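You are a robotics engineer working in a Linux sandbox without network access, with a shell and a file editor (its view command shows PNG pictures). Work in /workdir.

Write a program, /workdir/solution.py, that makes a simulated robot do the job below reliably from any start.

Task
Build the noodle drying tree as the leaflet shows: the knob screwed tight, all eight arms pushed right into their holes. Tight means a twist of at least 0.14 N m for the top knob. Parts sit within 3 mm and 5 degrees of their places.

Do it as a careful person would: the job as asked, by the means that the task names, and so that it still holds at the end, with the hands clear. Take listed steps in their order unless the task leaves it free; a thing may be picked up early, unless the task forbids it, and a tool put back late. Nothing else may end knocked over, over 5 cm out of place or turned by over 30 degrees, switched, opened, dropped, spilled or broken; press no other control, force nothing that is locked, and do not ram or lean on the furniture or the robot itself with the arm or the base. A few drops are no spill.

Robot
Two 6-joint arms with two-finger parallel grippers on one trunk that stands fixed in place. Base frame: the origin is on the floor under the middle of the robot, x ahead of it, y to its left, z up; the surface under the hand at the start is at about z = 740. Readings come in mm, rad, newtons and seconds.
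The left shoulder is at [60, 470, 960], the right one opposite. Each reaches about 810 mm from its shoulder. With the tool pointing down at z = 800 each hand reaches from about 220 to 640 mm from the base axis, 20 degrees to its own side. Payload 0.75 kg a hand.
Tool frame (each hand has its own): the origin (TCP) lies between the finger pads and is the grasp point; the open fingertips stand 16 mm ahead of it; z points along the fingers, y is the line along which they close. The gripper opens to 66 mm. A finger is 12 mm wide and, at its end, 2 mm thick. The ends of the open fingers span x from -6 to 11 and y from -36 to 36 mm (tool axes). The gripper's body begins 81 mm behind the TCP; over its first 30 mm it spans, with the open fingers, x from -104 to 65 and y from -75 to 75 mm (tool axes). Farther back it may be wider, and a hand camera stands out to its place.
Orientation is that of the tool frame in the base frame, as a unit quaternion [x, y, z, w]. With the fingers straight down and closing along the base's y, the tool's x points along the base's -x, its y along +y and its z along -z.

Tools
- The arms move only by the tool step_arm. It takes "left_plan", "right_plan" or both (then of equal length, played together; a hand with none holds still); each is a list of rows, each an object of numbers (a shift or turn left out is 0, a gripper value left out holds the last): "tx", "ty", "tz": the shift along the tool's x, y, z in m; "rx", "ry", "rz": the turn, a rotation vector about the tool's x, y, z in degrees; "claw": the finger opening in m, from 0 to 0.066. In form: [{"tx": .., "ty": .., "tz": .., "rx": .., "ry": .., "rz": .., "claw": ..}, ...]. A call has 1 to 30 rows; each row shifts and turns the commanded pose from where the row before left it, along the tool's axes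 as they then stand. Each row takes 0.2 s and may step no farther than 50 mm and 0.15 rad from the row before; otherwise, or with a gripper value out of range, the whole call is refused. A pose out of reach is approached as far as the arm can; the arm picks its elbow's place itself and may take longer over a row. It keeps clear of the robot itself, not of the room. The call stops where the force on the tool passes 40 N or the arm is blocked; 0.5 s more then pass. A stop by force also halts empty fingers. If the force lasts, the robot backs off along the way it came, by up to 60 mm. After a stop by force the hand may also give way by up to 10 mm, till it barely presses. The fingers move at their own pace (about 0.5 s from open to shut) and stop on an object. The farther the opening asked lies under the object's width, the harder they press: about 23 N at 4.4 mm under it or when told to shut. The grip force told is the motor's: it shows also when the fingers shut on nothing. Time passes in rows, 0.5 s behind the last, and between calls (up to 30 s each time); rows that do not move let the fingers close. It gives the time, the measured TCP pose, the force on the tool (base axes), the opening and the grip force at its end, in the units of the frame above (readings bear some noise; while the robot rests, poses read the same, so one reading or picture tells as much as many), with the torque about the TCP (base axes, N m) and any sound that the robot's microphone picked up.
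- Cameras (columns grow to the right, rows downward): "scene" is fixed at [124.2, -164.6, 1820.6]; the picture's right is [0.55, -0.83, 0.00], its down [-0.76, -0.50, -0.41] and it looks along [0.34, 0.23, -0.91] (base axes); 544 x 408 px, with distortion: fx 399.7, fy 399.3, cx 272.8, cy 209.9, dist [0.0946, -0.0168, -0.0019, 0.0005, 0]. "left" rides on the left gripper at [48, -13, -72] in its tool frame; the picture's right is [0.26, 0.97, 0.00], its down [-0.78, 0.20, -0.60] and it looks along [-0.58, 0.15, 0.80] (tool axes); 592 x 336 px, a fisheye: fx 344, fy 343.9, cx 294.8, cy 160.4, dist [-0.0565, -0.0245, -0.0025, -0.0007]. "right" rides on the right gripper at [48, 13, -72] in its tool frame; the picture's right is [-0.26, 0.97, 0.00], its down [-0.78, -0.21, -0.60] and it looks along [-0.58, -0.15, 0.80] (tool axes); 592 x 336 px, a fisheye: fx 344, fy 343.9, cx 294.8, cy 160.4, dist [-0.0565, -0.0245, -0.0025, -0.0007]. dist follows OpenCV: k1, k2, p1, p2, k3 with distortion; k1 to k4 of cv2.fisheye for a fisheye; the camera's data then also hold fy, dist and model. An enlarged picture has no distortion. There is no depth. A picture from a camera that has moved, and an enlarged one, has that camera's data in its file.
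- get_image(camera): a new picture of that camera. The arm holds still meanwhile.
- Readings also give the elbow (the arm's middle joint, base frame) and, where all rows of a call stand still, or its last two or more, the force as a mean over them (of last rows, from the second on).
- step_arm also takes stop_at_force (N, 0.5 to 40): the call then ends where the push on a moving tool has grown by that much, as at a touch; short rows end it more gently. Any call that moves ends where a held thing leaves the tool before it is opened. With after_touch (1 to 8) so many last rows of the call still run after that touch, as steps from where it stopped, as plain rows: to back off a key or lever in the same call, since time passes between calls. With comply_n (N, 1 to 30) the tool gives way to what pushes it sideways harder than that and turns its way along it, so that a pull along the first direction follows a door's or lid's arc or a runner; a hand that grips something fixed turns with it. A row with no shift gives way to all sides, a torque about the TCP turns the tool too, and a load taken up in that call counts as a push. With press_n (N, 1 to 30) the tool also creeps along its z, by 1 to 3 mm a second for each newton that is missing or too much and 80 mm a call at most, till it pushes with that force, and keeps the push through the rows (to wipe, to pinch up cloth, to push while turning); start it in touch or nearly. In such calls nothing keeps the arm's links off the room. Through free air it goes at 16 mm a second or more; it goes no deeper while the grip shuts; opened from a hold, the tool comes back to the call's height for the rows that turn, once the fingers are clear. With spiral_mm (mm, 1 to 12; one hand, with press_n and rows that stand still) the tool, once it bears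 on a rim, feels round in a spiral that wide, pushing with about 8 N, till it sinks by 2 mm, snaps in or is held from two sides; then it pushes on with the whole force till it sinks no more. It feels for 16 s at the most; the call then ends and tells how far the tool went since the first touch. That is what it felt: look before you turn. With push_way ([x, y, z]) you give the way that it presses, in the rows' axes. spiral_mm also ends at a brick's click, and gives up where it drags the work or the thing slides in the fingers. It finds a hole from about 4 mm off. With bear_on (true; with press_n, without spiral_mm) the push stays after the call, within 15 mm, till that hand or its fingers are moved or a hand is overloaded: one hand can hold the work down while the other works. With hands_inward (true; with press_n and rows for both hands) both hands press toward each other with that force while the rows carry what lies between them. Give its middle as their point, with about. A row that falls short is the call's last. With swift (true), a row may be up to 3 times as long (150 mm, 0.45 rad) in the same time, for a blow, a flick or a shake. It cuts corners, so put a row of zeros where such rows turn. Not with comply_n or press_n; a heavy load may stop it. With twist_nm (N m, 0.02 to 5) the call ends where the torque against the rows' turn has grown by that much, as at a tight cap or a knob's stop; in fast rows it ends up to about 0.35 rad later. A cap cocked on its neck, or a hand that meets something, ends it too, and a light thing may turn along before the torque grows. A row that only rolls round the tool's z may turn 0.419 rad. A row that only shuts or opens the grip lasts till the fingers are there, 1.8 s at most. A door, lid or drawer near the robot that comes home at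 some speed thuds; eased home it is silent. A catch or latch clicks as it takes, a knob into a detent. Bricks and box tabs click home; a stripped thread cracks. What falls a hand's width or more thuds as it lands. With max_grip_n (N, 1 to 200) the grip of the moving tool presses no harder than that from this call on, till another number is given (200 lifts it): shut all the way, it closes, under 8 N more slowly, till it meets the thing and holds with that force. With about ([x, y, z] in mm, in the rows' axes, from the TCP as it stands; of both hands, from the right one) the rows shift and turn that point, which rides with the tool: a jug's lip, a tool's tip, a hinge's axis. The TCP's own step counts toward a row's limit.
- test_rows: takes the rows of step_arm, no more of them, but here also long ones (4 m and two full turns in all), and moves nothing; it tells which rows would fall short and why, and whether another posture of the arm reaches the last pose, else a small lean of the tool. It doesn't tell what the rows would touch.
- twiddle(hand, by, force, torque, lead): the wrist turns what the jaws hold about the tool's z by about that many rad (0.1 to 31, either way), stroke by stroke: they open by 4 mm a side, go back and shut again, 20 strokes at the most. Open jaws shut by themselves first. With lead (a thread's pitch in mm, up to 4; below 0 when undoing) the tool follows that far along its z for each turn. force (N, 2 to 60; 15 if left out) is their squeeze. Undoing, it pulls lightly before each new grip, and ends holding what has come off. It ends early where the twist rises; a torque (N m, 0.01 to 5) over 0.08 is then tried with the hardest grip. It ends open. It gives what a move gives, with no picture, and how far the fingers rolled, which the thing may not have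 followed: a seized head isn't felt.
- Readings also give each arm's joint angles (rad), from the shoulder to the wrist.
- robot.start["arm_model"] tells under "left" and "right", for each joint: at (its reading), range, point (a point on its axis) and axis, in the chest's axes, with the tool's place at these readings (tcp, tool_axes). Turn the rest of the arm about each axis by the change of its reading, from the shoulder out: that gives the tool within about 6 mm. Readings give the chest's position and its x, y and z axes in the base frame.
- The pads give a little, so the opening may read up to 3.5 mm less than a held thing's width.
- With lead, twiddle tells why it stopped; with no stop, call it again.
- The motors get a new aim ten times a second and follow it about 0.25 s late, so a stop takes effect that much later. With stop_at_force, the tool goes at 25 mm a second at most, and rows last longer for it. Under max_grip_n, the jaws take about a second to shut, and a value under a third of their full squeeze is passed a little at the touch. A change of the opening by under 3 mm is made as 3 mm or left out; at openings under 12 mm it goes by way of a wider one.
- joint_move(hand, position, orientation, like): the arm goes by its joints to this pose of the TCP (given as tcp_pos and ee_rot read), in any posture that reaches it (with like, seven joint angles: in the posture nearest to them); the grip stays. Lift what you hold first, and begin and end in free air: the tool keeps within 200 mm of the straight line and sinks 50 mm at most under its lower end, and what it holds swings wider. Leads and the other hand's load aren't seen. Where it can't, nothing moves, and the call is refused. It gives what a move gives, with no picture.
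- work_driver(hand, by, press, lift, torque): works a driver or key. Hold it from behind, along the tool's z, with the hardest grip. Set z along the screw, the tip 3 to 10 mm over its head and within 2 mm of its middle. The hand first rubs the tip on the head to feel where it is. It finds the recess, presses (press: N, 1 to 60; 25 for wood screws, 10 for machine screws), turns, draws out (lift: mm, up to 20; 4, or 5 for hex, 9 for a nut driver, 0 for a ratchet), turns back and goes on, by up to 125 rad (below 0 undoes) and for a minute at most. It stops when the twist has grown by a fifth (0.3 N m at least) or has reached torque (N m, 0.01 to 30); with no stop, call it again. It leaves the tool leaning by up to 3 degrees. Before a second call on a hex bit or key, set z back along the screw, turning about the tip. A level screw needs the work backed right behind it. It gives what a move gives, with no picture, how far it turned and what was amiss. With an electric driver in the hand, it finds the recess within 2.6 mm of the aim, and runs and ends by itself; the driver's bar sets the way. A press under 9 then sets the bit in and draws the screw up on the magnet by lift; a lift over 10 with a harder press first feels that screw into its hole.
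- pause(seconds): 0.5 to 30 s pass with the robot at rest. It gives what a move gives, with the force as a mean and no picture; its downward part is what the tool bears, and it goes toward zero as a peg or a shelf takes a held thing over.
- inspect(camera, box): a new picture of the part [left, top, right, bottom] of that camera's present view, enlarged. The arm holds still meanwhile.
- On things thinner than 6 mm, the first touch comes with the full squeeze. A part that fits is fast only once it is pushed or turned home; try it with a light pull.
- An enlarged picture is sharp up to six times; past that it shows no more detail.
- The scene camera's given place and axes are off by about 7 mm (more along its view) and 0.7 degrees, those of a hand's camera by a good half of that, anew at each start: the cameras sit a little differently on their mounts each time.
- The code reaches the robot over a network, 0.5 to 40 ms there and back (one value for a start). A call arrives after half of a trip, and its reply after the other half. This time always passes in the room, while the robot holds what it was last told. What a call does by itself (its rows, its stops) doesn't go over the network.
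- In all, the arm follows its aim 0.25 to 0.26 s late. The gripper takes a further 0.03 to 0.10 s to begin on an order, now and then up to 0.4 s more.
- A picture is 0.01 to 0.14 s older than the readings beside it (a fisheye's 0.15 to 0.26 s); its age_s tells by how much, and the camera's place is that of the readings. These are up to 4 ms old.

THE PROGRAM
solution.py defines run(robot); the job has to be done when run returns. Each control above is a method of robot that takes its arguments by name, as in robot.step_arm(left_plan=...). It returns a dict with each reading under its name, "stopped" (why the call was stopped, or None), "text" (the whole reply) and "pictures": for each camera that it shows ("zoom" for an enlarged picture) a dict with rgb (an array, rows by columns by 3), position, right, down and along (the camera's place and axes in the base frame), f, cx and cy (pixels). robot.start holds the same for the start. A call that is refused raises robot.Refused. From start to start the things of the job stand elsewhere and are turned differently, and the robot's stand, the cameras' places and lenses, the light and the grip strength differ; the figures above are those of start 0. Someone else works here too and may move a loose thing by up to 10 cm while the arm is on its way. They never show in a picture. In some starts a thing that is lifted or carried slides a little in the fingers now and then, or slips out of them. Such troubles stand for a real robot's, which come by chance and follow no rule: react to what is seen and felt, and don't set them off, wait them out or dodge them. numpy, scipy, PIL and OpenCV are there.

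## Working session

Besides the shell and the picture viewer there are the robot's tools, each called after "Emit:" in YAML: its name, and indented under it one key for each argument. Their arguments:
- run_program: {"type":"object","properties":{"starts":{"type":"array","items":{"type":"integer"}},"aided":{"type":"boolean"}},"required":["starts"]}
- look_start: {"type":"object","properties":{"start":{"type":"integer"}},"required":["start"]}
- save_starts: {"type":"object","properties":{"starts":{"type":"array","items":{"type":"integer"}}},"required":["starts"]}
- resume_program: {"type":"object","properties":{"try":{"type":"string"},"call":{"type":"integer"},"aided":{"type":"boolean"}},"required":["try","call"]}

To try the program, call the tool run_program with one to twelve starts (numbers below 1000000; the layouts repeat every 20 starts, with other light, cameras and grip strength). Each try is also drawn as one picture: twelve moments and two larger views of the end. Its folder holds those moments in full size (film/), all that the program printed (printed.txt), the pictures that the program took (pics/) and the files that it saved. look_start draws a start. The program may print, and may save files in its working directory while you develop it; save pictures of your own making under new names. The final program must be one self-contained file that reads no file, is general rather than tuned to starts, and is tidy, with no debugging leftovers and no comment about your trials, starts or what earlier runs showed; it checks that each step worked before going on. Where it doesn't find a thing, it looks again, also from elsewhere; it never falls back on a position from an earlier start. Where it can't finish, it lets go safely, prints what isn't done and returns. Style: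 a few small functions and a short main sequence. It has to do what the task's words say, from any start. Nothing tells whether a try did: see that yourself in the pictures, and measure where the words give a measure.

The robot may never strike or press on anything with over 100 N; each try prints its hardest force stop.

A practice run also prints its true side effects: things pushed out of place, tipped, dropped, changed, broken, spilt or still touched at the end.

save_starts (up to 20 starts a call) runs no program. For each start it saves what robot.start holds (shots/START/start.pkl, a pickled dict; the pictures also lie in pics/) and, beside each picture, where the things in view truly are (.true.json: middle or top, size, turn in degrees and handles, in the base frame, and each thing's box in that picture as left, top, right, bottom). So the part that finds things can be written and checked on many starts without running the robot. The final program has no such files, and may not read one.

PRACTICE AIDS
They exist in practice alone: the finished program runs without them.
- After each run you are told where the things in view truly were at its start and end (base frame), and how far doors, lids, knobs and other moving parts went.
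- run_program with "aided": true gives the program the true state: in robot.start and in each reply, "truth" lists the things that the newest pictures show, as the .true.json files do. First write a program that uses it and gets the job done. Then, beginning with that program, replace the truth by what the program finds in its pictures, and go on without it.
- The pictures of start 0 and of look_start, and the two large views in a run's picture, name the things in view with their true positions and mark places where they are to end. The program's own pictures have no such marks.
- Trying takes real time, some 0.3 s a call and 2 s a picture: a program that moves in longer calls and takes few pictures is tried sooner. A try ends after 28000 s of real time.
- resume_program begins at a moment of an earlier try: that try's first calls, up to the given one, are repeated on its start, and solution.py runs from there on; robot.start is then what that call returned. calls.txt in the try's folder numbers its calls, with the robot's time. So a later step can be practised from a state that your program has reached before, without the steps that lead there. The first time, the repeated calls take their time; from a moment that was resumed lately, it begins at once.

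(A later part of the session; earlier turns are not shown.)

Emit:
run_program:
  starts: [7,4,0,1]
  aided: true

```text
start 7: the program ran to its end; ended at 2920 s after 1617 calls; force stops 0; side effects: hw tree arm5 on the floor; hw tree arm7 is still touched; picture: runs/043_start7/film.png
truly, at the start (base frame, mm): weighted tree base middle [572.0, -11.0, 756.0], turned 144.0 degrees; square post middle [487.0, 390.0, 765.0], turned -90.0 degrees; long sleeve middle [367.0, 349.0, 798.0], turned 87.0 degrees; dark hub middle [431.0, 260.0, 760.0], turned 168.0 degrees; short sleeve middle [654.0, 261.0, 760.0], turned 123.0 degrees; red hub middle [383.0, 126.0, 759.0], turned 163.0 degrees; thick washer middle [513.0, 324.0, 752.0], turned -22.0 degrees; dowel arm middle [488.0, -175.0, 762.0], turned 1.0 degrees; dowel arm middle [489.0, -210.0, 762.0], turned 1.0 degrees; dowel arm middle [490.0, -245.0, 762.0], turned 1.0 degrees; dowel arm middle [490.0, -280.0, 762.0], turned 1.0 degrees; dowel arm middle [491.0, -315.0, 762.0], turned 1.0 degrees; dowel arm middle [491.0, -350.0, 762.0], turned 1.0 degrees; dowel arm middle [492.0, -385.0, 762.0], turned 1.0 degrees; dowel arm middle [492.0, -420.0, 762.0], turned 1.0 degrees; top knob middle [505.0, 176.0, 762.0], turned 38.0 degrees
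truly, at the end (base frame, mm): weighted tree base middle [361.0, -59.0, 756.0], turned 145.0 degrees; long sleeve middle [361.0, -59.0, 822.0], turned 88.0 degrees; dark hub middle [361.0, -59.0, 884.0], turned 145.0 degrees; short sleeve middle [361.0, -58.0, 916.0], turned 178.0 degrees; red hub middle [361.0, -58.0, 948.0], turned -126.0 degrees; thick washer middle [361.0, -59.0, 964.0], turned -20.0 degrees; dowel arm middle [428.0, -107.0, 881.0], turned 144.0 degrees; dowel arm middle [408.0, 9.0, 881.0], turned 55.0 degrees; dowel arm middle [314.0, -126.0, 881.0], turned 56.0 degrees; dowel arm middle [293.0, -13.0, 881.0], turned 147.0 degrees; dowel arm middle [466.0, -72.0, 769.0], turned -36.0 degrees; dowel arm middle [27.0, -302.0, 5.0], turned 25.0 degrees; dowel arm middle [640.0, -25.0, 745.0], turned 77.0 degrees; dowel arm middle [91.0, 44.0, 144.0], turned -79.0 degrees; top knob middle [361.0, -59.0, 984.0], turned -62.0 degrees
Stopped: it did not work out in many tries. Not done: arm, last check of the arms.

start 4: the program ran to its end; ended at 3114 s after 1568 calls; force stops 0; side effects: none; picture: runs/043_start4/film.png
truly, at the start (base frame, mm): weighted tree base middle [475.0, 81.0, 756.0], turned -72.0 degrees; square post middle [438.0, 475.0, 765.0], turned -90.0 degrees; long sleeve middle [534.0, 373.0, 798.0], turned 19.0 degrees; dark hub middle [347.0, 398.0, 760.0], turned -56.0 degrees; short sleeve middle [603.0, 213.0, 760.0], turned -155.0 degrees; red hub middle [347.0, 259.0, 760.0], turned -84.0 degrees; thick washer middle [457.0, 528.0, 744.0], turned 23.0 degrees; dowel arm middle [478.0, -88.0, 762.0], turned 1.0 degrees; dowel arm middle [479.0, -123.0, 762.0], turned 1.0 degrees;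 dowel arm middle [479.0, -158.0, 762.0], turned 1.0 degrees; dowel arm middle [480.0, -193.0, 762.0], turned 1.0 degrees; dowel arm middle [481.0, -228.0, 762.0], turned 1.0 degrees; dowel arm middle [481.0, -263.0, 762.0], turned 1.0 degrees; dowel arm middle [482.0, -298.0, 762.0], turned 1.0 degrees; dowel arm middle [482.0, -333.0, 762.0], turned 1.0 degrees; top knob middle [487.0, 323.0, 762.0], turned -6.0 degrees
truly, at the end (base frame, mm): weighted tree base middle [371.0, 14.0, 756.0], turned -61.0 degrees; long sleeve middle [372.0, 14.0, 822.0], turned -110.0 degrees; dark hub middle [371.0, 14.0, 884.0], turned -150.0 degrees; short sleeve middle [371.0, 15.0, 916.0], turned -18.0 degrees; red hub middle [371.0, 15.0, 948.0], turned 28.0 degrees; thick washer middle [371.0, 15.0, 965.0], turned -118.0 degrees; dowel arm middle [443.0, 58.0, 880.0], turned -148.0 degrees; dowel arm middle [412.0, -58.0, 881.0], turned 119.0 degrees; dowel arm middle [312.0, 13.0, 776.0], turned -44.0 degrees; dowel arm middle [293.0, -26.0, 879.0], turned 27.0 degrees; dowel arm middle [448.0, -14.0, 776.0], turned -60.0 degrees; dowel arm middle [417.0, 166.0, 745.0], turned 139.0 degrees; dowel arm middle [341.0, -68.0, 943.0], turned 69.0 degrees; dowel arm middle [400.0, -79.0, 771.0], turned 103.0 degrees; top knob middle [371.0, 15.0, 984.0], turned -41.0 degrees; hub board middle [435.0, 360.0, 751.0], turned -90.0 degrees
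Stopped: it did not work out in many tries. Not done: arm, last check of the arms.

start 0: the program ran to its end; ended at 3045 s after 1611 calls; force stops 0; side effects: none; picture: runs/043_start0/film.png
truly, at the start (base frame, mm): weighted tree base middle [566.0, 54.0, 756.0], turned -13.0 degrees; square post middle [538.0, 475.0, 765.0], turned -90.0 degrees; long sleeve middle [599.0, 385.0, 798.0], turned 36.0 degrees; dark hub middle [385.0, 378.0, 757.0], turned -66.0 degrees; short sleeve middle [701.0, 406.0, 755.0], turned 93.0 degrees; red hub middle [394.0, 221.0, 758.0], turned 139.0 degrees; thick washer middle [524.0, 355.0, 752.0], turned -26.0 degrees; dowel arm middle [544.0, -85.0, 762.0], turned 1.0 degrees; dowel arm middle [544.0, -120.0, 762.0], turned 1.0 degrees; dowel arm middle [545.0, -155.0, 762.0], turned 1.0 degrees; dowel arm middle [545.0, -190.0, 762.0], turned 1.0 degrees; dowel arm middle [545.0, -225.0, 762.0], turned 1.0 degrees; dowel arm middle [546.0, -260.0, 762.0], turned 1.0 degrees; dowel arm middle [546.0, -295.0, 762.0], turned 1.0 degrees; dowel arm middle [546.0, -330.0, 762.0], turned 1.0 degrees; top knob middle [505.0, 283.0, 762.0], turned -111.0 degrees
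truly, at the end (base frame, mm): weighted tree base middle [425.0, 92.0, 756.0], turned -11.0 degrees; long sleeve middle [426.0, 91.0, 822.0], turned 94.0 degrees; dark hub middle [426.0, 91.0, 884.0], turned 168.0 degrees; short sleeve middle [426.0, 91.0, 916.0], turned -71.0 degrees; red hub middle [427.0, 91.0, 948.0], turned -104.0 degrees; thick washer middle [428.0, 91.0, 965.0], turned -130.0 degrees; dowel arm middle [506.0, 72.0, 881.0], turned -14.0 degrees; dowel arm middle [443.0, 174.0, 880.0], turned 79.0 degrees; dowel arm middle [403.0, 5.0, 878.0], turned 74.0 degrees; dowel arm middle [345.0, 106.0, 881.0], turned -10.0 degrees; dowel arm middle [588.0, 105.0, 745.0], turned 39.0 degrees; dowel arm middle [500.0, 135.0, 944.0], turned 31.0 degrees; dowel arm middle [471.0, 19.0, 944.0], turned 122.0 degrees; dowel arm middle [385.0, 166.0, 944.0], turned 118.0 degrees; top knob middle [427.0, 91.0, 984.0], turned -136.0 degrees
Stopped: it did not work out in many tries. Not done: arm, last check of the arms.

start 1: the program ran to its end; ended at 2717 s after 1460 calls; force stops 1, the hardest at 40 N; side effects: hw tree arm2 on the floor; picture: runs/043_start1/film.png
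truly, at the start (base frame, mm): weighted tree base middle [557.0, 116.0, 756.0], turned -173.0 degrees; square post middle [488.0, 475.0, 765.0], turned -90.0 degrees; long sleeve middle [574.0, 412.0, 798.0], turned -168.0 degrees; dark hub middle [399.0, 364.0, 760.0], turned -109.0 degrees; short sleeve middle [639.0, 273.0, 760.0], turned -178.0 degrees; red hub middle [492.0, 260.0, 760.0], turned 130.0 degrees; thick washer middle [511.0, 378.0, 752.0], turned 111.0 degrees; dowel arm middle [526.0, -68.0, 762.0], turned -11.0 degrees; dowel arm middle [519.0, -103.0, 762.0], turned -11.0 degrees; dowel arm middle [513.0, -137.0, 762.0], turned -11.0 degrees; dowel arm middle [506.0, -171.0, 762.0], turned -11.0 degrees; dowel arm middle [499.0, -206.0, 762.0], turned -11.0 degrees; dowel arm middle [492.0, -240.0, 762.0], turned -11.0 degrees; dowel arm middle [486.0, -274.0, 762.0], turned -11.0 degrees; dowel arm middle [479.0, -309.0, 762.0], turned -11.0 degrees; top knob middle [370.0, 142.0, 754.0], turned -24.0 degrees
truly, at the end (base frame, mm): weighted tree base middle [378.0, 88.0, 756.0], turned -176.0 degrees; square post middle [413.0, 241.0, 778.0], turned -53.0 degrees; long sleeve middle [363.0, 203.0, 776.0], turned 128.0 degrees; dark hub middle [419.0, 246.0, 778.0], turned -53.0 degrees; short sleeve middle [445.0, 265.0, 777.0], turned 124.0 degrees; red hub middle [471.0, 285.0, 778.0], turned -53.0 degrees; thick washer middle [495.0, 303.0, 777.0], turned 128.0 degrees; dowel arm middle [476.0, 199.0, 745.0], turned 175.0 degrees; dowel arm middle [466.0, 181.0, 759.0], turned 125.0 degrees; dowel arm middle [204.0, 301.0, 5.0], turned -37.0 degrees; dowel arm middle [434.0, 225.0, 856.0], turned 125.0 degrees; dowel arm middle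 [531.0, 307.0, 753.0], turned 163.0 degrees; dowel arm middle [473.0, 343.0, 752.0], turned 43.0 degrees; dowel arm middle [518.0, 227.0, 811.0], turned 129.0 degrees; dowel arm middle [313.0, 46.0, 776.0], turned -153.0 degrees; top knob middle [510.0, 315.0, 778.0], turned -53.0 degrees
Stopped: it did not work out in many tries. Not done: arm, arm, last check of the arms.
```

```bash
cd /workdir; sed -n '/CHECKPOINT 9 /,$p' runs/043_start7/log.txt | grep -v "fit locate\|locate dowel\|^     gap\|fit take\|\] base \[" | cut -c1-230 | head -90
```

```text
CHECKPOINT 9 at call 715 t=1362 cpu=68
[719 t1368 c68] take dowel right lean 75 h 17 open 25 at [ 493.15 -175.24  762.56]
       fit sight base 0.76 d [ 0.25 -0.44  0.38] [-0.    0.    0.37] | dowel 0.78 d [ 1.52 -1.69  0.21] [-0.    0.01  0.47]
       fit height_seen base 0.67 d [ 2.49  2.54 -0.03] [-0. -0.  0.] | dowel 0.89 d [-0.03 -0.04  0.03] [0.01 0.01 0.02]
[760 t1438 c70]   height 9.4 off [-1.85 -2.95] F [10.3  5.3 -8.6]  | TRUE dowel [434.0, -112.0, 885.0] y143.0 t74 [880.0, 891.0]
       fit height_seen base 0.59 d [0.78 1.72 0.31] [0. 0. 0.] | dowel 0.88 d [-0.06 -0.3  -0.13] [ 0.16  0.22 -0.29]
[763 t1441 c71]   height -0.9 off [-0.09 -3.14] F [ 1.4 -0.6  4. ]  | TRUE dowel [428.0, -103.0, 884.0] y144.0 t74 [878.0, 890.0]
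       fit is_seated base 0.52 d [-3.31 -0.87  0.  ] [-0.    0.   -0.22] | dowel 0.85 d [-4.13 -2.02 -0.01] [ 0.    0.   -1.91]
[775 t1470 c72] seated dowel True [ 0. -0. -0.]  | TRUE post [360.0, -58.0, 863.0] y-124.0 t0 [748.0, 977.0] | TRUE dowel [428.0, -105.0, 881.0] y144.0 t74 [872.0, 890.0]
CHECKPOINT 10 at call 775 t=1470 cpu=72
[779 t1475 c73] take dowel right lean 55 h 20 open 25 at [ 494.75 -210.73  762.69]
[799 t1512 c74] take dowel left lean 60 h 27 open 25 at [ 476.85   -1.52 1029.32]
       fit sight base 0.63 d [-0.12 -3.22 -0.18] [-0.    0.    0.06] | dowel 0.80 d [ 0.   -0.01  0.93] [ 4.22 -3.13  2.69]
       fit height_seen base 0.61 d [ 0.55 -0.02 -0.21] [-0. -0.  0.] | dowel 0.84 d [ 0.14 -0.1   0.49] [-0.46  0.33  0.22]
[844 t1590 c77]   height 9.2 off [ 0.62 -1.59] F [-5.9  6.2  1.8]  | TRUE dowel [415.0, 16.0, 883.0] y53.0 t32 [876.0, 890.0]
       fit height_seen base 0.79 d [ 0.43 -0.26  0.04] [0. 0. 0.] | dowel 0.84 d [ 0.05 -0.03  0.22] [-0.04  0.03  0.01]
[847 t1594 c77]   height -0.6 off [ 0.34 -0.59] F [13.6 -9.4 -1.8]  | TRUE dowel [409.0, 8.0, 883.0] y53.0 t32 [877.0, 890.0]
       fit is_seated base 0.53 d [0.94 0.58 0.  ] [ 0.   -0.    0.15] | dowel 0.00 d [ 1.3  1.1 -0. ] [-0.    0.    0.44]
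[857 t1616 c78] seated dowel True [0. 0. 0.]  | TRUE post [360.0, -58.0, 863.0] y-125.0 t0 [748.0, 977.0] | TRUE dowel [408.0, 8.0, 881.0] y54.0 t35 [871.0, 891.0]
CHECKPOINT 11 at call 857 t=1616 cpu=78
[864 t1632 c79] take dowel right lean 75 h 17 open 25 at [ 495.   -246.89  762.86]
       fit sight base 0.75 d [-0.23  0.05 -0.19] [-0.   -0.    0.07] | dowel 0.77 d [-0.26 -0.68  0.85] [-0.27  0.16 -0.77]
       fit height_seen base 0.80 d [-0.24 -0.05  0.34] [0. 0. 0.] | dowel 0.75 d [ 0.01 -0.01 -0.11] [ 0.02 -0.02 -0.02]
[900 t1689 c81]   height 8.8 off [0.55 0.65] F [-6.9 -9.1 -1.1]  | TRUE dowel [308.0, -132.0, 883.0] y55.0 t17 [877.0, 890.0]
       fit height_seen base 0.82 d [-0.07 -0.01 -0.04] [0. 0. 0.] | dowel 0.76 d [-0.02  0.01 -0.17] [ 0.02 -0.02 -0.  ]
[903 t1693 c81]   height -3.0 off [ 0.06 -0.41] F [-6.3 -9.9 -1.2]  | TRUE dowel [314.0, -122.0, 884.0] y55.0 t17 [878.0, 890.0]
       fit is_seated base 0.55 d [0.03 1.7  0.  ] [-0.    0.    0.03] | dowel 0.52 d [-0.71  0.68 -0.  ] [-0.   -0.   -0.88]
[913 t1712 c82] seated dowel True [ 0.  0. -0.]  | TRUE post [360.0, -58.0, 863.0] y-125.0 t0 [748.0, 977.0] | TRUE dowel [313.0, -124.0, 881.0] y55.0 t17 [872.0, 890.0]
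CHECKPOINT 12 at call 913 t=1712 cpu=82
[917 t1717 c83] take dowel right lean 75 h 26 open 25 at [ 496.59 -282.64  762.95]
       fit sight base 0.70 d [-0.55 -2.13 -0.48] [ 0.   -0.    0.19] | dowel 0.79 d [-0.57  0.42  0.58] [-0.02 -0.03  0.27]
       fit height_seen base 0.53 d [-1.93  1.56  1.08] [ 0. -0. -0.] | dowel 0.82 d [ 0.08  0.11 -0.06] [-0.19 -0.29 -0.34]
[957 t1787 c86]   height 6.4 off [ 1.04 -4.62] F [ 3.7 14.7 -2.9]  | TRUE dowel [285.0, -9.0, 884.0] y146.0 t16 [878.0, 890.0]
       fit height_seen base 0.61 d [-0.97 -0.18  0.15] [ 0. -0. -0.] | dowel 0.80 d [ 0.07  0.13 -0.25] [0.03 0.04 0.01]
[960 t1791 c87]   height -3.4 off [ 0.11 -3.2 ] F [ 4.2 16.6 -2.3]  | TRUE dowel [290.0, -18.0, 885.0] y149.0 t16 [879.0, 891.0]
       fit is_seated base 0.58 d [0.78 0.79 0.  ] [ 0.    0.   -0.37] | dowel 0.00 d [-2.61 -5.04  0.  ] [ 0.   -0.   -4.71]
[969 t1810 c87] seated dowel True [ 0.  0. -0.]  | TRUE post [360.0, -59.0, 863.0] y-124.0 t0 [748.0, 977.0] | TRUE dowel [290.0, -16.0, 881.0] y149.0 t16 [872.0, 890.0]
CHECKPOINT 13 at call 969 t=1810 cpu=87
[973 t1816 c88] take dowel right lean 90 h 24 open 25 at [ 497.79 -317.71  763.13]
       fit sight base 0.56 d [ 1.   -2.24 -0.23] [ 0.   -0.    0.16] | dowel 0.82 d [-0.85 -0.27 -0.17] [ 0.11 -0.31 -0.03]
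       fit height_seen base 0.00 d [-1.2   0.6   0.04] [0. 0. 0.] | dowel 0.85 d [ 0.01 -0.03  0.22] [-0.04  0.17  0.04]
[1011 t1876 c90]   height 10.5 off [-0.25 -2.08] F [20.4 12.6 -0.1]  | TRUE dowel [449.0, -37.0, 948.0] y13.0 t47 [941.0, 955.0]
       fit height_seen base 0.00 d [-1.6   0.05 -0.15] [0. 0. 0.] | dowel 0.83 d [-0.04  0.17 -0.33] [ 0.01 -0.04 -0.03]
[1014 t1880 c90]   height -0.4 off [-0.38  0.32] F [19.6 12.2  0.6]  | TRUE dowel [436.0, -38.0, 948.0] y14.0 t46 [941.0, 955.0]
       fit is_seated base 0.73 d [ 0.11 -0.28  0.  ] [0.   0.   0.01] | dowel 0.22 d [-1.23 -2.46 -0.  ] [ 0.   -0.   -1.79]
[1024 t1898 c91] seated dowel True [-0.  0.  0.]  | TRUE post [360.0, -59.0, 863.0] y-125.0 t0 [748.0, 977.0] | TRUE dowel [439.0, -39.0, 945.0] y14.0 t46 [936.0, 955.0]
CHECKPOINT 14 at call 1024 t=1898 cpu=91
[1028 t1905 c91] take dowel right lean 60 h 7 open 25 at [ 499.19 -352.08  763.07]
       fit sight base 0.47 d [ 3.23 -0.25 -3.7 ] [ 0.   -0.   -0.42] | dowel 0.84 d [-1.92  1.45 -1.29] [-1.23 -0.28 -0.86]
       fit height_seen base 0.00 d [-0.    0.72  0.31] [ 0. -0. -0.] | dowel 0.81 d [-0.04 -0.   -0.55] [ 0.33  0.07 -0.19]
[1066 t1966 c93]   height 9.0 off [-0.24 -0.32] F [-5.  -5.4  0.4]  | TRUE dowel [380.0, -147.0, 946.0] y-77.0 t2 [940.0, 953.0]
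       fit height_seen base 0.00 d [ 0.3   0.14 -0.17] [ 0. -0. -0.] | dowel 0.80 d [ 0.1   0.02 -0.08] [ 0.33  0.07 -0.17]
[1069 t1969 c94]   height -1.1 off [-0.23 -0.37] F [-9.5 -8.2 -0.8]  | TRUE dowel [378.0, -137.0, 946.0] y-77.0 t2 [940.0, 953.0]
       fit is_seated base 0.72 d [ 2.04 -0.61  0.  ] [ 0.   -0.    0.47] | dowel 0.60 d [ 2.06 -0.58  0.  ] [-0.   -0.    0.03]
[1079 t1991 c95] seated dowel True [ 0. -0. -0.]  | TRUE post [360.0, -59.0, 863.0] y-124.0 t0 [748.0, 977.0] | TRUE dowel [378.0, -138.0, 945.0] y-77.0 t3 [937.0, 953.0]
CHECKPOINT 15 at call 1079 t=1991 cpu=95
[1083 t1998 c95] take dowel right lean 90 h 24 open 25 at [ 500.24 -388.26  762.99]
       fit sight base 0.57 d [-2.24  1.16 -0.26] [-0.  0. -0.] | dowel 0.81 d [-0.52  0.44  0.37] [0.03 0.02 0.23]
       fit height_seen base 0.00 d [-0.88 -4.03  1.54] [0. 0. 0.] | dowel 0.87 d [-0.02 -0.01  0.43] [0.26 0.07 0.08]
[1129 t2082 c100]   height 14.1 off [ 1.79 -1.86] F [ 5.4 20.6 -0.6]  | TRUE dowel [338.0, 31.0, 947.0] y104.0 t45 [941.0, 954.0]
       fit height_seen base 0.00 d [ 2.64 -3.17  1.25] [0. 0. 0.] | dowel 0.89 d [ 0.03 -0.02  0.03] [0.01 0.   0.  ]
[1132 t2088 c100]   height 14.1 off [3.31 2.99] F [ 2.5 11.1 -5.2]  | TRUE dowel [335.0, 26.0, 947.0] y104.0 t45 [940.0, 954.0]
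Trying again: the dowel did not go in.
     at counted>mount>seat_part>enter
       fit sight base 0.59 d [-1.22  0.44 -2.62] [ 0.    0.   -0.39] | dowel 0.86 d [ 0.05  0.71 -0.38] [ 0.04  0.01 -0.45]
       fit height_seen base 0.00 d [-0.13  0.3   0.17] [0. 0. 0.] | dowel 0.84 d [0.04 0.01 0.06] [0.05 0.01 0.04]
[1173 t2177 c106]   height 8.9 off [-0.57  0.73] F [ 3.8 19.7 -0.7]  | TRUE dowel [341.0, 30.0, 948.0] y103.0 t45 [942.0, 955.0]
       fit height_seen base 0.00 d [ 2.94 -2.82 -0.49] [0. 0. 0.] | dowel 0.75 d [ 0.06  0.01 -0.25] [0.03 0.01 0.02]
[1176 t2181 c106]   height 1.3 off [-0.23  2.35] F [ 4.4 19.  -1.1]  | TRUE dowel [344.0, 20.0, 948.0] y102.0 t45 [941.0, 954.0]
       fit height_seen base 0.00 d [-1.21 -2.48  1.16] [0. 0. 0.] | dowel 0.80 d [-0.    0.    0.35] [0.07 0.01 0.04]
[1179 t2184 c107]   height -2.5 off [-0.17 -1.47] F [ 3.9 18.4 -0.7]  | TRUE dowel [347.0, 14.0, 949.0] y102.0 t46 [942.0, 955.0]
       fit is_seated base 0.39 d [-0.18  0.98  0.  ] [-0.    0.   -0.86] | dowel 0.70 d [-0.6   0.33  0.  ] [-0.   -0.   -0.54]
[1194 t2219 c108] seated dowel True [0. 0. 0.]  | TRUE post [360.0, -59.0, 863.0] y-125.0 t0 [748.0, 977.0] | TRUE dowel [344.0, 21.0, 945.0] y102.0 t47 [936.0, 955.0]
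CHECKPOINT 16 at call 1194 t=2219 cpu=108
[1201 t2234 c109] take dowel right lean 75 h 17 open 25 at [ 501.68 -423.19  762.35]
       fit sight base 0.65 d [-0.03  1.92 -3.  ] [0.   0.   0.53] | dowel 0.72 d [-2.24 -0.47 -0.57] [ 0.07 -0.3   1.34]
       fit height_seen base 0.12 d [ 6.64 -0.55  0.65] [-0.  0. -0.] | dowel 0.84 d [-0.38 -0.05  0.01] [ 0.17 -1.03 -0.2 ]
[1238 t2296 c112]   height 16.4 off [ 0.46 -2.72] F [ -5.  -13.   -2.2]  | TRUE dowel [270.0, -72.0, 948.0] y8.0 t15 [941.0, 954.0]
       fit height_seen base 0.00 d [-5.62 -0.68 -0.35] [-0.  0. -0.] | dowel 0.86 d [ 0.   -0.01  0.07] [ 0.07 -0.4  -0.11]
[1241 t2302 c113]   height 1.1 off [-0.48  3.92] F [ 2.4  5.7 -3.3]  | TRUE dowel [280.0, -73.0, 948.0] y9.0 t15 [942.0, 954.0]
       fit height_seen base 0.00 d [2.49 0.8  0.11] [0. 0. 0.] | dowel 0.81 d [-0.    0.02  0.  ] [ 0.04 -0.34 -0.09]
[1244 t2306 c113]   height -0.0 off [-0.46  0.66] F [ -5.3 -15.8  -1.6]  | TRUE dowel [283.0, -68.0, 948.0] y7.0 t15 [943.0, 954.0]
       fit is_seated base 0.65 d [-2.64  0.66  0.  ] [0.   0.   0.23] | dowel 0.00 d [-2.06  1.48 -0.  ] [-0.    0.    0.71]
       fit is_seated base 0.67 d [-2.58  0.65  0.  ] [0.   0.   0.24] | dowel 0.00 d [-2.01  1.46 -0.  ] [ 0.   -0.    0.69]
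Trying again: the dowel or the tree is not seen where it should be.
     at counted>mount>is_seated>measure
[1258 t2331 c115] sweep [289.86 -66.44 740.  ]
[1295 t2390 c122] take dowel right lean 75 h 57 open 25 at [ 453.1  -157.12  760.03]
Trying again: the fingers did not close on the dowel.
     at counted>mount>fetch>pick>take
```

```bash
cd /workdir && ls -d runs/02[4-7]*; for r in runs/026* runs/027*; do echo == $r; cut -c1-220 $r/printed.txt | tail -42; done; grep -l "press_n" dev/*.py
```

```text
runs/024_start4
runs/025_start4
runs/026_start4
runs/027_start4
== runs/026_start4
   swing left dq [-0.17 -0.02  0.13 -0.09 -0.31 -0.11] dt 1.1 miss [-0.24 -1.49  0.16 -2.13 -0.47  2.32]
      T base [396.0, 96.0, 756.0] yaw -72.0 tilt 0;      T dark hub [396.0, 96.0, 884.0] yaw -74.0 tilt 0;      T red hub [396.0, 95.0, 948.0] yaw 16.0 tilt 0;      T dowel [418.0, 17.0, 884.0] yaw 106.0 tilt 15; r=82.0
CHECKPOINT backed at call 483 t=765 cpu=1
1 tip off [ 2.19 -0.47  0.96] F [ -6.5 -10.8   2.2] 
   L miss [-0.23 -1.03  1.72] [-0.04 -0.05  0.11] F [-6.9  7.1  4.4] gap 0.0 
      T base [396.0, 96.0, 756.0] yaw -72.0 tilt 0;      T dark hub [397.0, 95.0, 884.0] yaw -73.0 tilt 0;      T red hub [397.0, 94.0, 948.0] yaw 17.0 tilt 0;      T dowel [419.0, 17.0, 884.0] yaw 106.0 tilt 15; r=81.0
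-3 tip off [ 8.4  -5.82 -2.21] F [-11.2 -19.5  -0.6] 
   L miss [-1.34 -2.08  0.15] [-0.15 -0.08  0.23] F [-5.7  8.8  0. ] gap 0.0 
      T base [396.0, 96.0, 756.0] yaw -72.0 tilt 0;      T dark hub [399.0, 93.0, 885.0] yaw -71.0 tilt 2;      T red hub [401.0, 91.0, 949.0] yaw 18.0 tilt 2;      T dowel [423.0, 15.0, 882.0] yaw 107.0 tilt 15; r=81.7
-7 tip off [ 13.2  -10.93  -4.27] F [ -2.5 -16.3   3.1] , 1.0]]
   L miss [-3.1  -4.02 -0.24] [-0.19  0.62 -0.2 ] F [-9.2 15.9  8. ] gap 0.0 
      T base [396.0, 96.0, 756.0] yaw -72.0 tilt 0;      T dark hub [402.0, 91.0, 885.0] yaw -72.0 tilt 3;      T red hub [404.0, 88.0, 949.0] yaw 17.0 tilt 3;      T dowel [427.0, 13.0, 880.0] yaw 108.0 tilt 15; r=82.1
-11 tip off [ 18.51 -15.71  -6.8 ] F [ -8.6 -26.8   2. ] , 1.0]]
   L miss [-3.95 -5.78 -0.55] [ 0.26  0.33 -0.65] F [-10.6  19.2   8.4] gap 0.0 
      T base [396.0, 95.0, 756.0] yaw -72.0 tilt 0;      T dark hub [404.0, 89.0, 885.0] yaw -71.0 tilt 5;      T red hub [408.0, 86.0, 949.0] yaw 18.0 tilt 5;      T dowel [430.0, 12.0, 878.0] yaw 109.0 tilt 16; r=81.6
-15 tip off [ 22.25 -19.68  -9.85] F [ -8.2 -29.3   1. ] , 1.0]]
   L miss [-6.29 -7.82 -0.93] [ 0.31  0.32 -0.94] F [-14.3  27.1  10.8] gap 0.0 
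      T base [396.0, 95.0, 756.0] yaw -72.0 tilt 0;      T dark hub [407.0, 87.0, 885.0] yaw -72.0 tilt 6;      T red hub [412.0, 84.0, 948.0] yaw 18.0 tilt 6;      T dowel [433.0, 11.0, 876.0] yaw 109.0 tilt 17; r=80.8
CHECKPOINT crash at call 499 t=789 cpu=1
Traceback (most recent call last):
  File "solution.py", line 1107, in run
    try: _run(robot)
         ~~~~^^^^^^^
  File "solution.py", line 1100, in run
    L.glide(back(-x), 2, False); go(1 - x, 2, False); print('   L', st(L, back(-x))); dtruth(shop)
    ~~~~~~~^^^^^^^^^^^^^^^^^^^^
  File "solution.py", line 638, in glide
    self.follow(path, free)
    ~~~~~~~~~~~^^^^^^^^^^^^
  File "solution.py", line 625, in follow
    self.play(rows + [{}])
    ~~~~~~~~~^^^^^^^^^^^^^
  File "solution.py", line 1029, in _logged
    _play(self, rows, **o)
    ~~~~~^^^^^^^^^^^^^^^^^
  File "solution.py", line 600, in play
    raise Trouble(f"the {self.side} arm fell short: {reply['stopped'] or 'out of reach'}")
<run_path>.Trouble: the left arm fell short: stopped in row 9 (left hand): the force on the tool passed its limit at 40 N (the readings are from after the stop); the commanded pose is now the measured one
== runs/027_start4
    dark hub [398.0, 94.0, 885.0] yaw -73.0 tilt 1;    red hub [399.0, 93.0, 949.0] yaw 17.0 tilt 1;    dowel [420.0, 16.0, 885.0] yaw 106.0 tilt 15; r=81.0
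2 L [ 1.19 -0.74  2.89] [-3.   5.8  0.9] R [ 2.82 -1.36  1.01] [ -6.7 -15.3  -0.6] c [ 2. -6. 15.] [-1.  7.  9.] 
3 L [ 2.1  -0.45  2.59] [0.4 8.7 0.4] R [ 3.31 -1.23  2.22] [-10.7 -21.2  -0.6] c [ 2. -6. 12.] [-3. 10.  8.] 
    dark hub [399.0, 95.0, 886.0] yaw -74.0 tilt 1;    red hub [400.0, 93.0, 950.0] yaw 17.0 tilt 1;    dowel [421.0, 16.0, 886.0] yaw 106.0 tilt 15; r=82.0
4 L [ 0.29 -0.55  0.98] [ 0.   7.6 -0.9] R [ 3.13 -0.94  1.52] [ -5.6 -19.    1.6] c [ 0. -6. 10.] [-6. 12.  7.] 
5 L [1.4  0.14 1.09] [-1.1  9.8  2.8] R [ 4.05 -0.09  1.84] [ -0.3 -14.2   1.7] c [ 0. -6.  9.] [-9. 15.  5.] 
    dark hub [399.0, 96.0, 885.0] yaw -72.0 tilt 1;    red hub [400.0, 95.0, 949.0] yaw 18.0 tilt 1;    dowel [422.0, 17.0, 886.0] yaw 106.0 tilt 15; r=82.3
6 L [1.9  0.33 1.18] [-1.8 11.8  3.8] R [ 3.65 -0.18  0.84] [ -1.1 -18.4   2.5] c [-1. -7.  9.] [-13.  17.   4.] 
7 L [1.81 0.43 1.09] [-2.5 11.9  4.4] R [3.14 0.77 0.55] [  4.7 -13.    4.9] c [-2. -8.  8.] [-17.  18.   3.] 
    dark hub [399.0, 96.0, 884.0] yaw -73.0 tilt 1;    red hub [400.0, 95.0, 949.0] yaw 17.0 tilt 1;    dowel [421.0, 17.0, 885.0] yaw 106.0 tilt 15; r=82.0
8 L [0.39 0.44 0.38] [-8.2 16.1  7. ] R [2.75 0.85 0.15] [  7.8 -13.7   4.1] c [-3. -9.  7.] [-20.  20.   3.] 
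9 L [1.61 0.24 0.3 ] [-4.9 16.7  7.1] R [ 1.68  0.45 -0.77] [  0.1 -21.2   0.7] c [ -3. -10.   6.] [-22.  21.   3.] 
    dark hub [398.0, 95.0, 884.0] yaw -74.0 tilt 1;    red hub [398.0, 95.0, 948.0] yaw 16.0 tilt 1;    dowel [420.0, 17.0, 883.0] yaw 106.0 tilt 15; r=81.0
10 L [ 1.31 -0.25  0.31] [-6.1 16.7  7.8] R [ 0.58  0.98 -0.98] [  2.3 -20.4   2.5] c [ -4. -11.   6.] [-24.  23.   3.] 
11 L [ 1.01 -0.85  0.5 ] [-5.1 19.5  5.2] R [-0.85  1.8  -0.99] [ -1.6 -23.8   0.4] c [ -5. -13.   6.] [-26.  25.   4.] 
    dark hub [397.0, 94.0, 884.0] yaw -75.0 tilt 1;    red hub [397.0, 93.0, 948.0] yaw 16.0 tilt 1;    dowel [418.0, 15.0, 883.0] yaw 105.0 tilt 16; r=81.7
12 L [ 0.6  -2.15 -0.21] [-10.2  22.1   6.2] R [-1.95  2.41 -0.89] [ -2.1 -25.2   1.4] c [ -5. -14.   6.] [-26.  27.   5.] 
13 L [ 0.81 -3.15 -0.81] [-8.2 22.4  5.8] R [-1.24  5.15 -1.04] [ -8.  -31.3  -1.1] c [ -5. -15.   6.] [-25.  29.   6.] 
    dark hub [397.0, 92.0, 884.0] yaw -75.0 tilt 1;    red hub [397.0, 90.0, 948.0] yaw 17.0 tilt 1;    dowel [419.0, 14.0, 882.0] yaw 105.0 tilt 16; r=81.1
14 L [-0.6  -4.94 -2.21] [-11.6  20.9   6.8] R [-3.9   7.8  -0.12] [ -5.8 -27.3   0.9] c [ -4. -17.   6.] [-26.  30.   6.] 
15 L [ 1.38 -6.64 -1.53] [-14.6  22.3   6.3] R [-3.27  8.46 -0.31] [ -6.2 -28.8   0.8] c [ -2. -19.   8.] [-25.  31.   6.] 
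    dark hub [397.0, 91.0, 885.0] yaw -74.0 tilt 1;    red hub [397.0, 88.0, 949.0] yaw 17.0 tilt 2;    dowel [419.0, 12.0, 883.0] yaw 106.0 tilt 15; r=82.0
16 L [ 2.7  -6.85 -1.32] [-12.2  24.2   7.4] R [-2.4   9.19 -0.49] [ -6.9 -30.6  -0.3] c [ -2. -21.   9.] [-24.  33.   7.] 
17 L [ 2.5  -7.84 -1.11] [-13.3  26.8   6. ] R [-2.   10.08 -0.47] [ -7.3 -30.4  -1.2] c [ -2. -23.  10.] [-25.  34.   7.] 
    dark hub [398.0, 89.0, 885.0] yaw -74.0 tilt 2;    red hub [399.0, 86.0, 949.0] yaw 18.0 tilt 2;    dowel [421.0, 11.0, 883.0] yaw 106.0 tilt 15; r=81.3
18 L [ 2.5  -8.74 -1.01] [-15.3  27.6   6.6] R [-2.44 11.08 -0.06] [  1.2 -20.6   2.2] c [ -1. -25.  11.] [-26.  35.   7.] 
19 L [ 3.39 -9.94 -0.42] [-16.4  30.    4.9] R [-2.34 11.46 -0.55] [  2.  -21.6   1.9] c [ -1. -26.  12.] [-26.  36.   7.] 
    dark hub [399.0, 87.0, 885.0] yaw -74.0 tilt 3;    red hub [400.0, 83.0, 949.0] yaw 18.0 tilt 3;    dowel [421.0, 9.0, 882.0] yaw 106.0 tilt 16; r=81.1
20 L [  4.3  -11.04   0.18] [-15.9  31.9   7. ] R [-3.07 13.94 -0.42] [ -7.2 -32.3  -2.3] c [ -1. -28.  13.] [-28.  38.   8.] 
21 L [  5.1  -13.24   1.28] [-18.   32.2   8. ] R [-3.14 14.72 -0.2 ] [ -5.6 -31.5  -1.3] c [ -1. -30.  12.] [-28.  39.   8.] 
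    dark hub [400.0, 84.0, 886.0] yaw -74.0 tilt 4;    red hub [402.0, 78.0, 950.0] yaw 17.0 tilt 4;    dowel [423.0, 6.0, 881.0] yaw 106.0 tilt 16; r=81.5
22 L [  4.79 -14.52   1.68] [-17.   33.    9.4] R [-3.75 16.58  0.41] [ -7.  -31.1  -1.5] c [ -2. -32.  11.] [-30.  40.   8.] 
23 L [  5.19 -15.52   2.27] [-17.1  34.8  10.3] R [-4.35 18.91  0.64] [  9.  -14.3   2.4] c [ -2. -34.  10.] [-31.  42.   8.] 
    dark hub [401.0, 82.0, 887.0] yaw -74.0 tilt 4;    red hub [402.0, 75.0, 950.0] yaw 18.0 tilt 5;    dowel [423.0, 4.0, 881.0] yaw 106.0 tilt 16; r=81.3
24 L [  7.48 -14.54   2.57] [1.7 3.  1.7] R [-4.67 18.97  0.43] [-4.9 -4.9 -2.3] c [ -2. -36.   8.] [-31.  42.   7.] stopped in row 2 (left hand): the force on the tool passed its limit at 40 N (the readings are from aft
    dark hub [401.0, 81.0, 888.0] yaw -73.0 tilt 6;    red hub [403.0, 74.0, 951.0] yaw 18.0 tilt 6;    dowel [424.0, 1.0, 879.0] yaw 106.0 tilt 16; r=83.7
    dark hub [395.0, 91.0, 884.0] yaw -72.0 tilt 1;    red hub [394.0, 90.0, 948.0] yaw 18.0 tilt 2;    dowel [428.0, -17.0, 874.0] yaw 107.0 tilt 17; r=113.4
    dark hub [396.0, 93.0, 884.0] yaw -73.0 tilt 0;    red hub [397.0, 93.0, 948.0] yaw 18.0 tilt 0;    dowel [429.0, -19.0, 879.0] yaw 107.0 tilt 17; r=116.9
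    dark hub [396.0, 93.0, 884.0] yaw -73.0 tilt 0;    red hub [397.0, 93.0, 948.0] yaw 18.0 tilt 0;    dowel [429.0, -22.0, 878.0] yaw 107.0 tilt 17; r=119.8
    dark hub [396.0, 93.0, 884.0] yaw -73.0 tilt 0;    red hub [397.0, 93.0, 948.0] yaw 18.0 tilt 0;    dowel [431.0, -25.0, 878.0] yaw 107.0 tilt 17; r=123.2
    dark hub [396.0, 93.0, 884.0] yaw -73.0 tilt 0;    red hub [397.0, 93.0, 948.0] yaw 18.0 tilt 0;    dowel [430.0, -28.0, 879.0] yaw 107.0 tilt 17; r=125.8
   swing left dq [-0.1   0.13 -0.03 -0.17  0.04  0.04] dt 1.0 miss [-0.05  0.21 -1.03 -0.08  0.21 -0.34]
```

```bash
cd /workdir; ls; wc -l src/*; ls runs | tail -12
```

```text
bak
dev
pics
runs
shots
solution.py
src
start0
  242 src/10_geometry.py
  104 src/20_parts.py
  189 src/30_vision.py
  210 src/40_arm.py
  221 src/50_workshop.py
  209 src/55_search.py
   78 src/57_survey.py
  248 src/60_handle.py
  317 src/70_build.py
 1818 total
037_start7
038_start7
039_start7
040_start12
040_start7
041_start7
042_start4
042_start7
043_start0
043_start1
043_start4
043_start7
```

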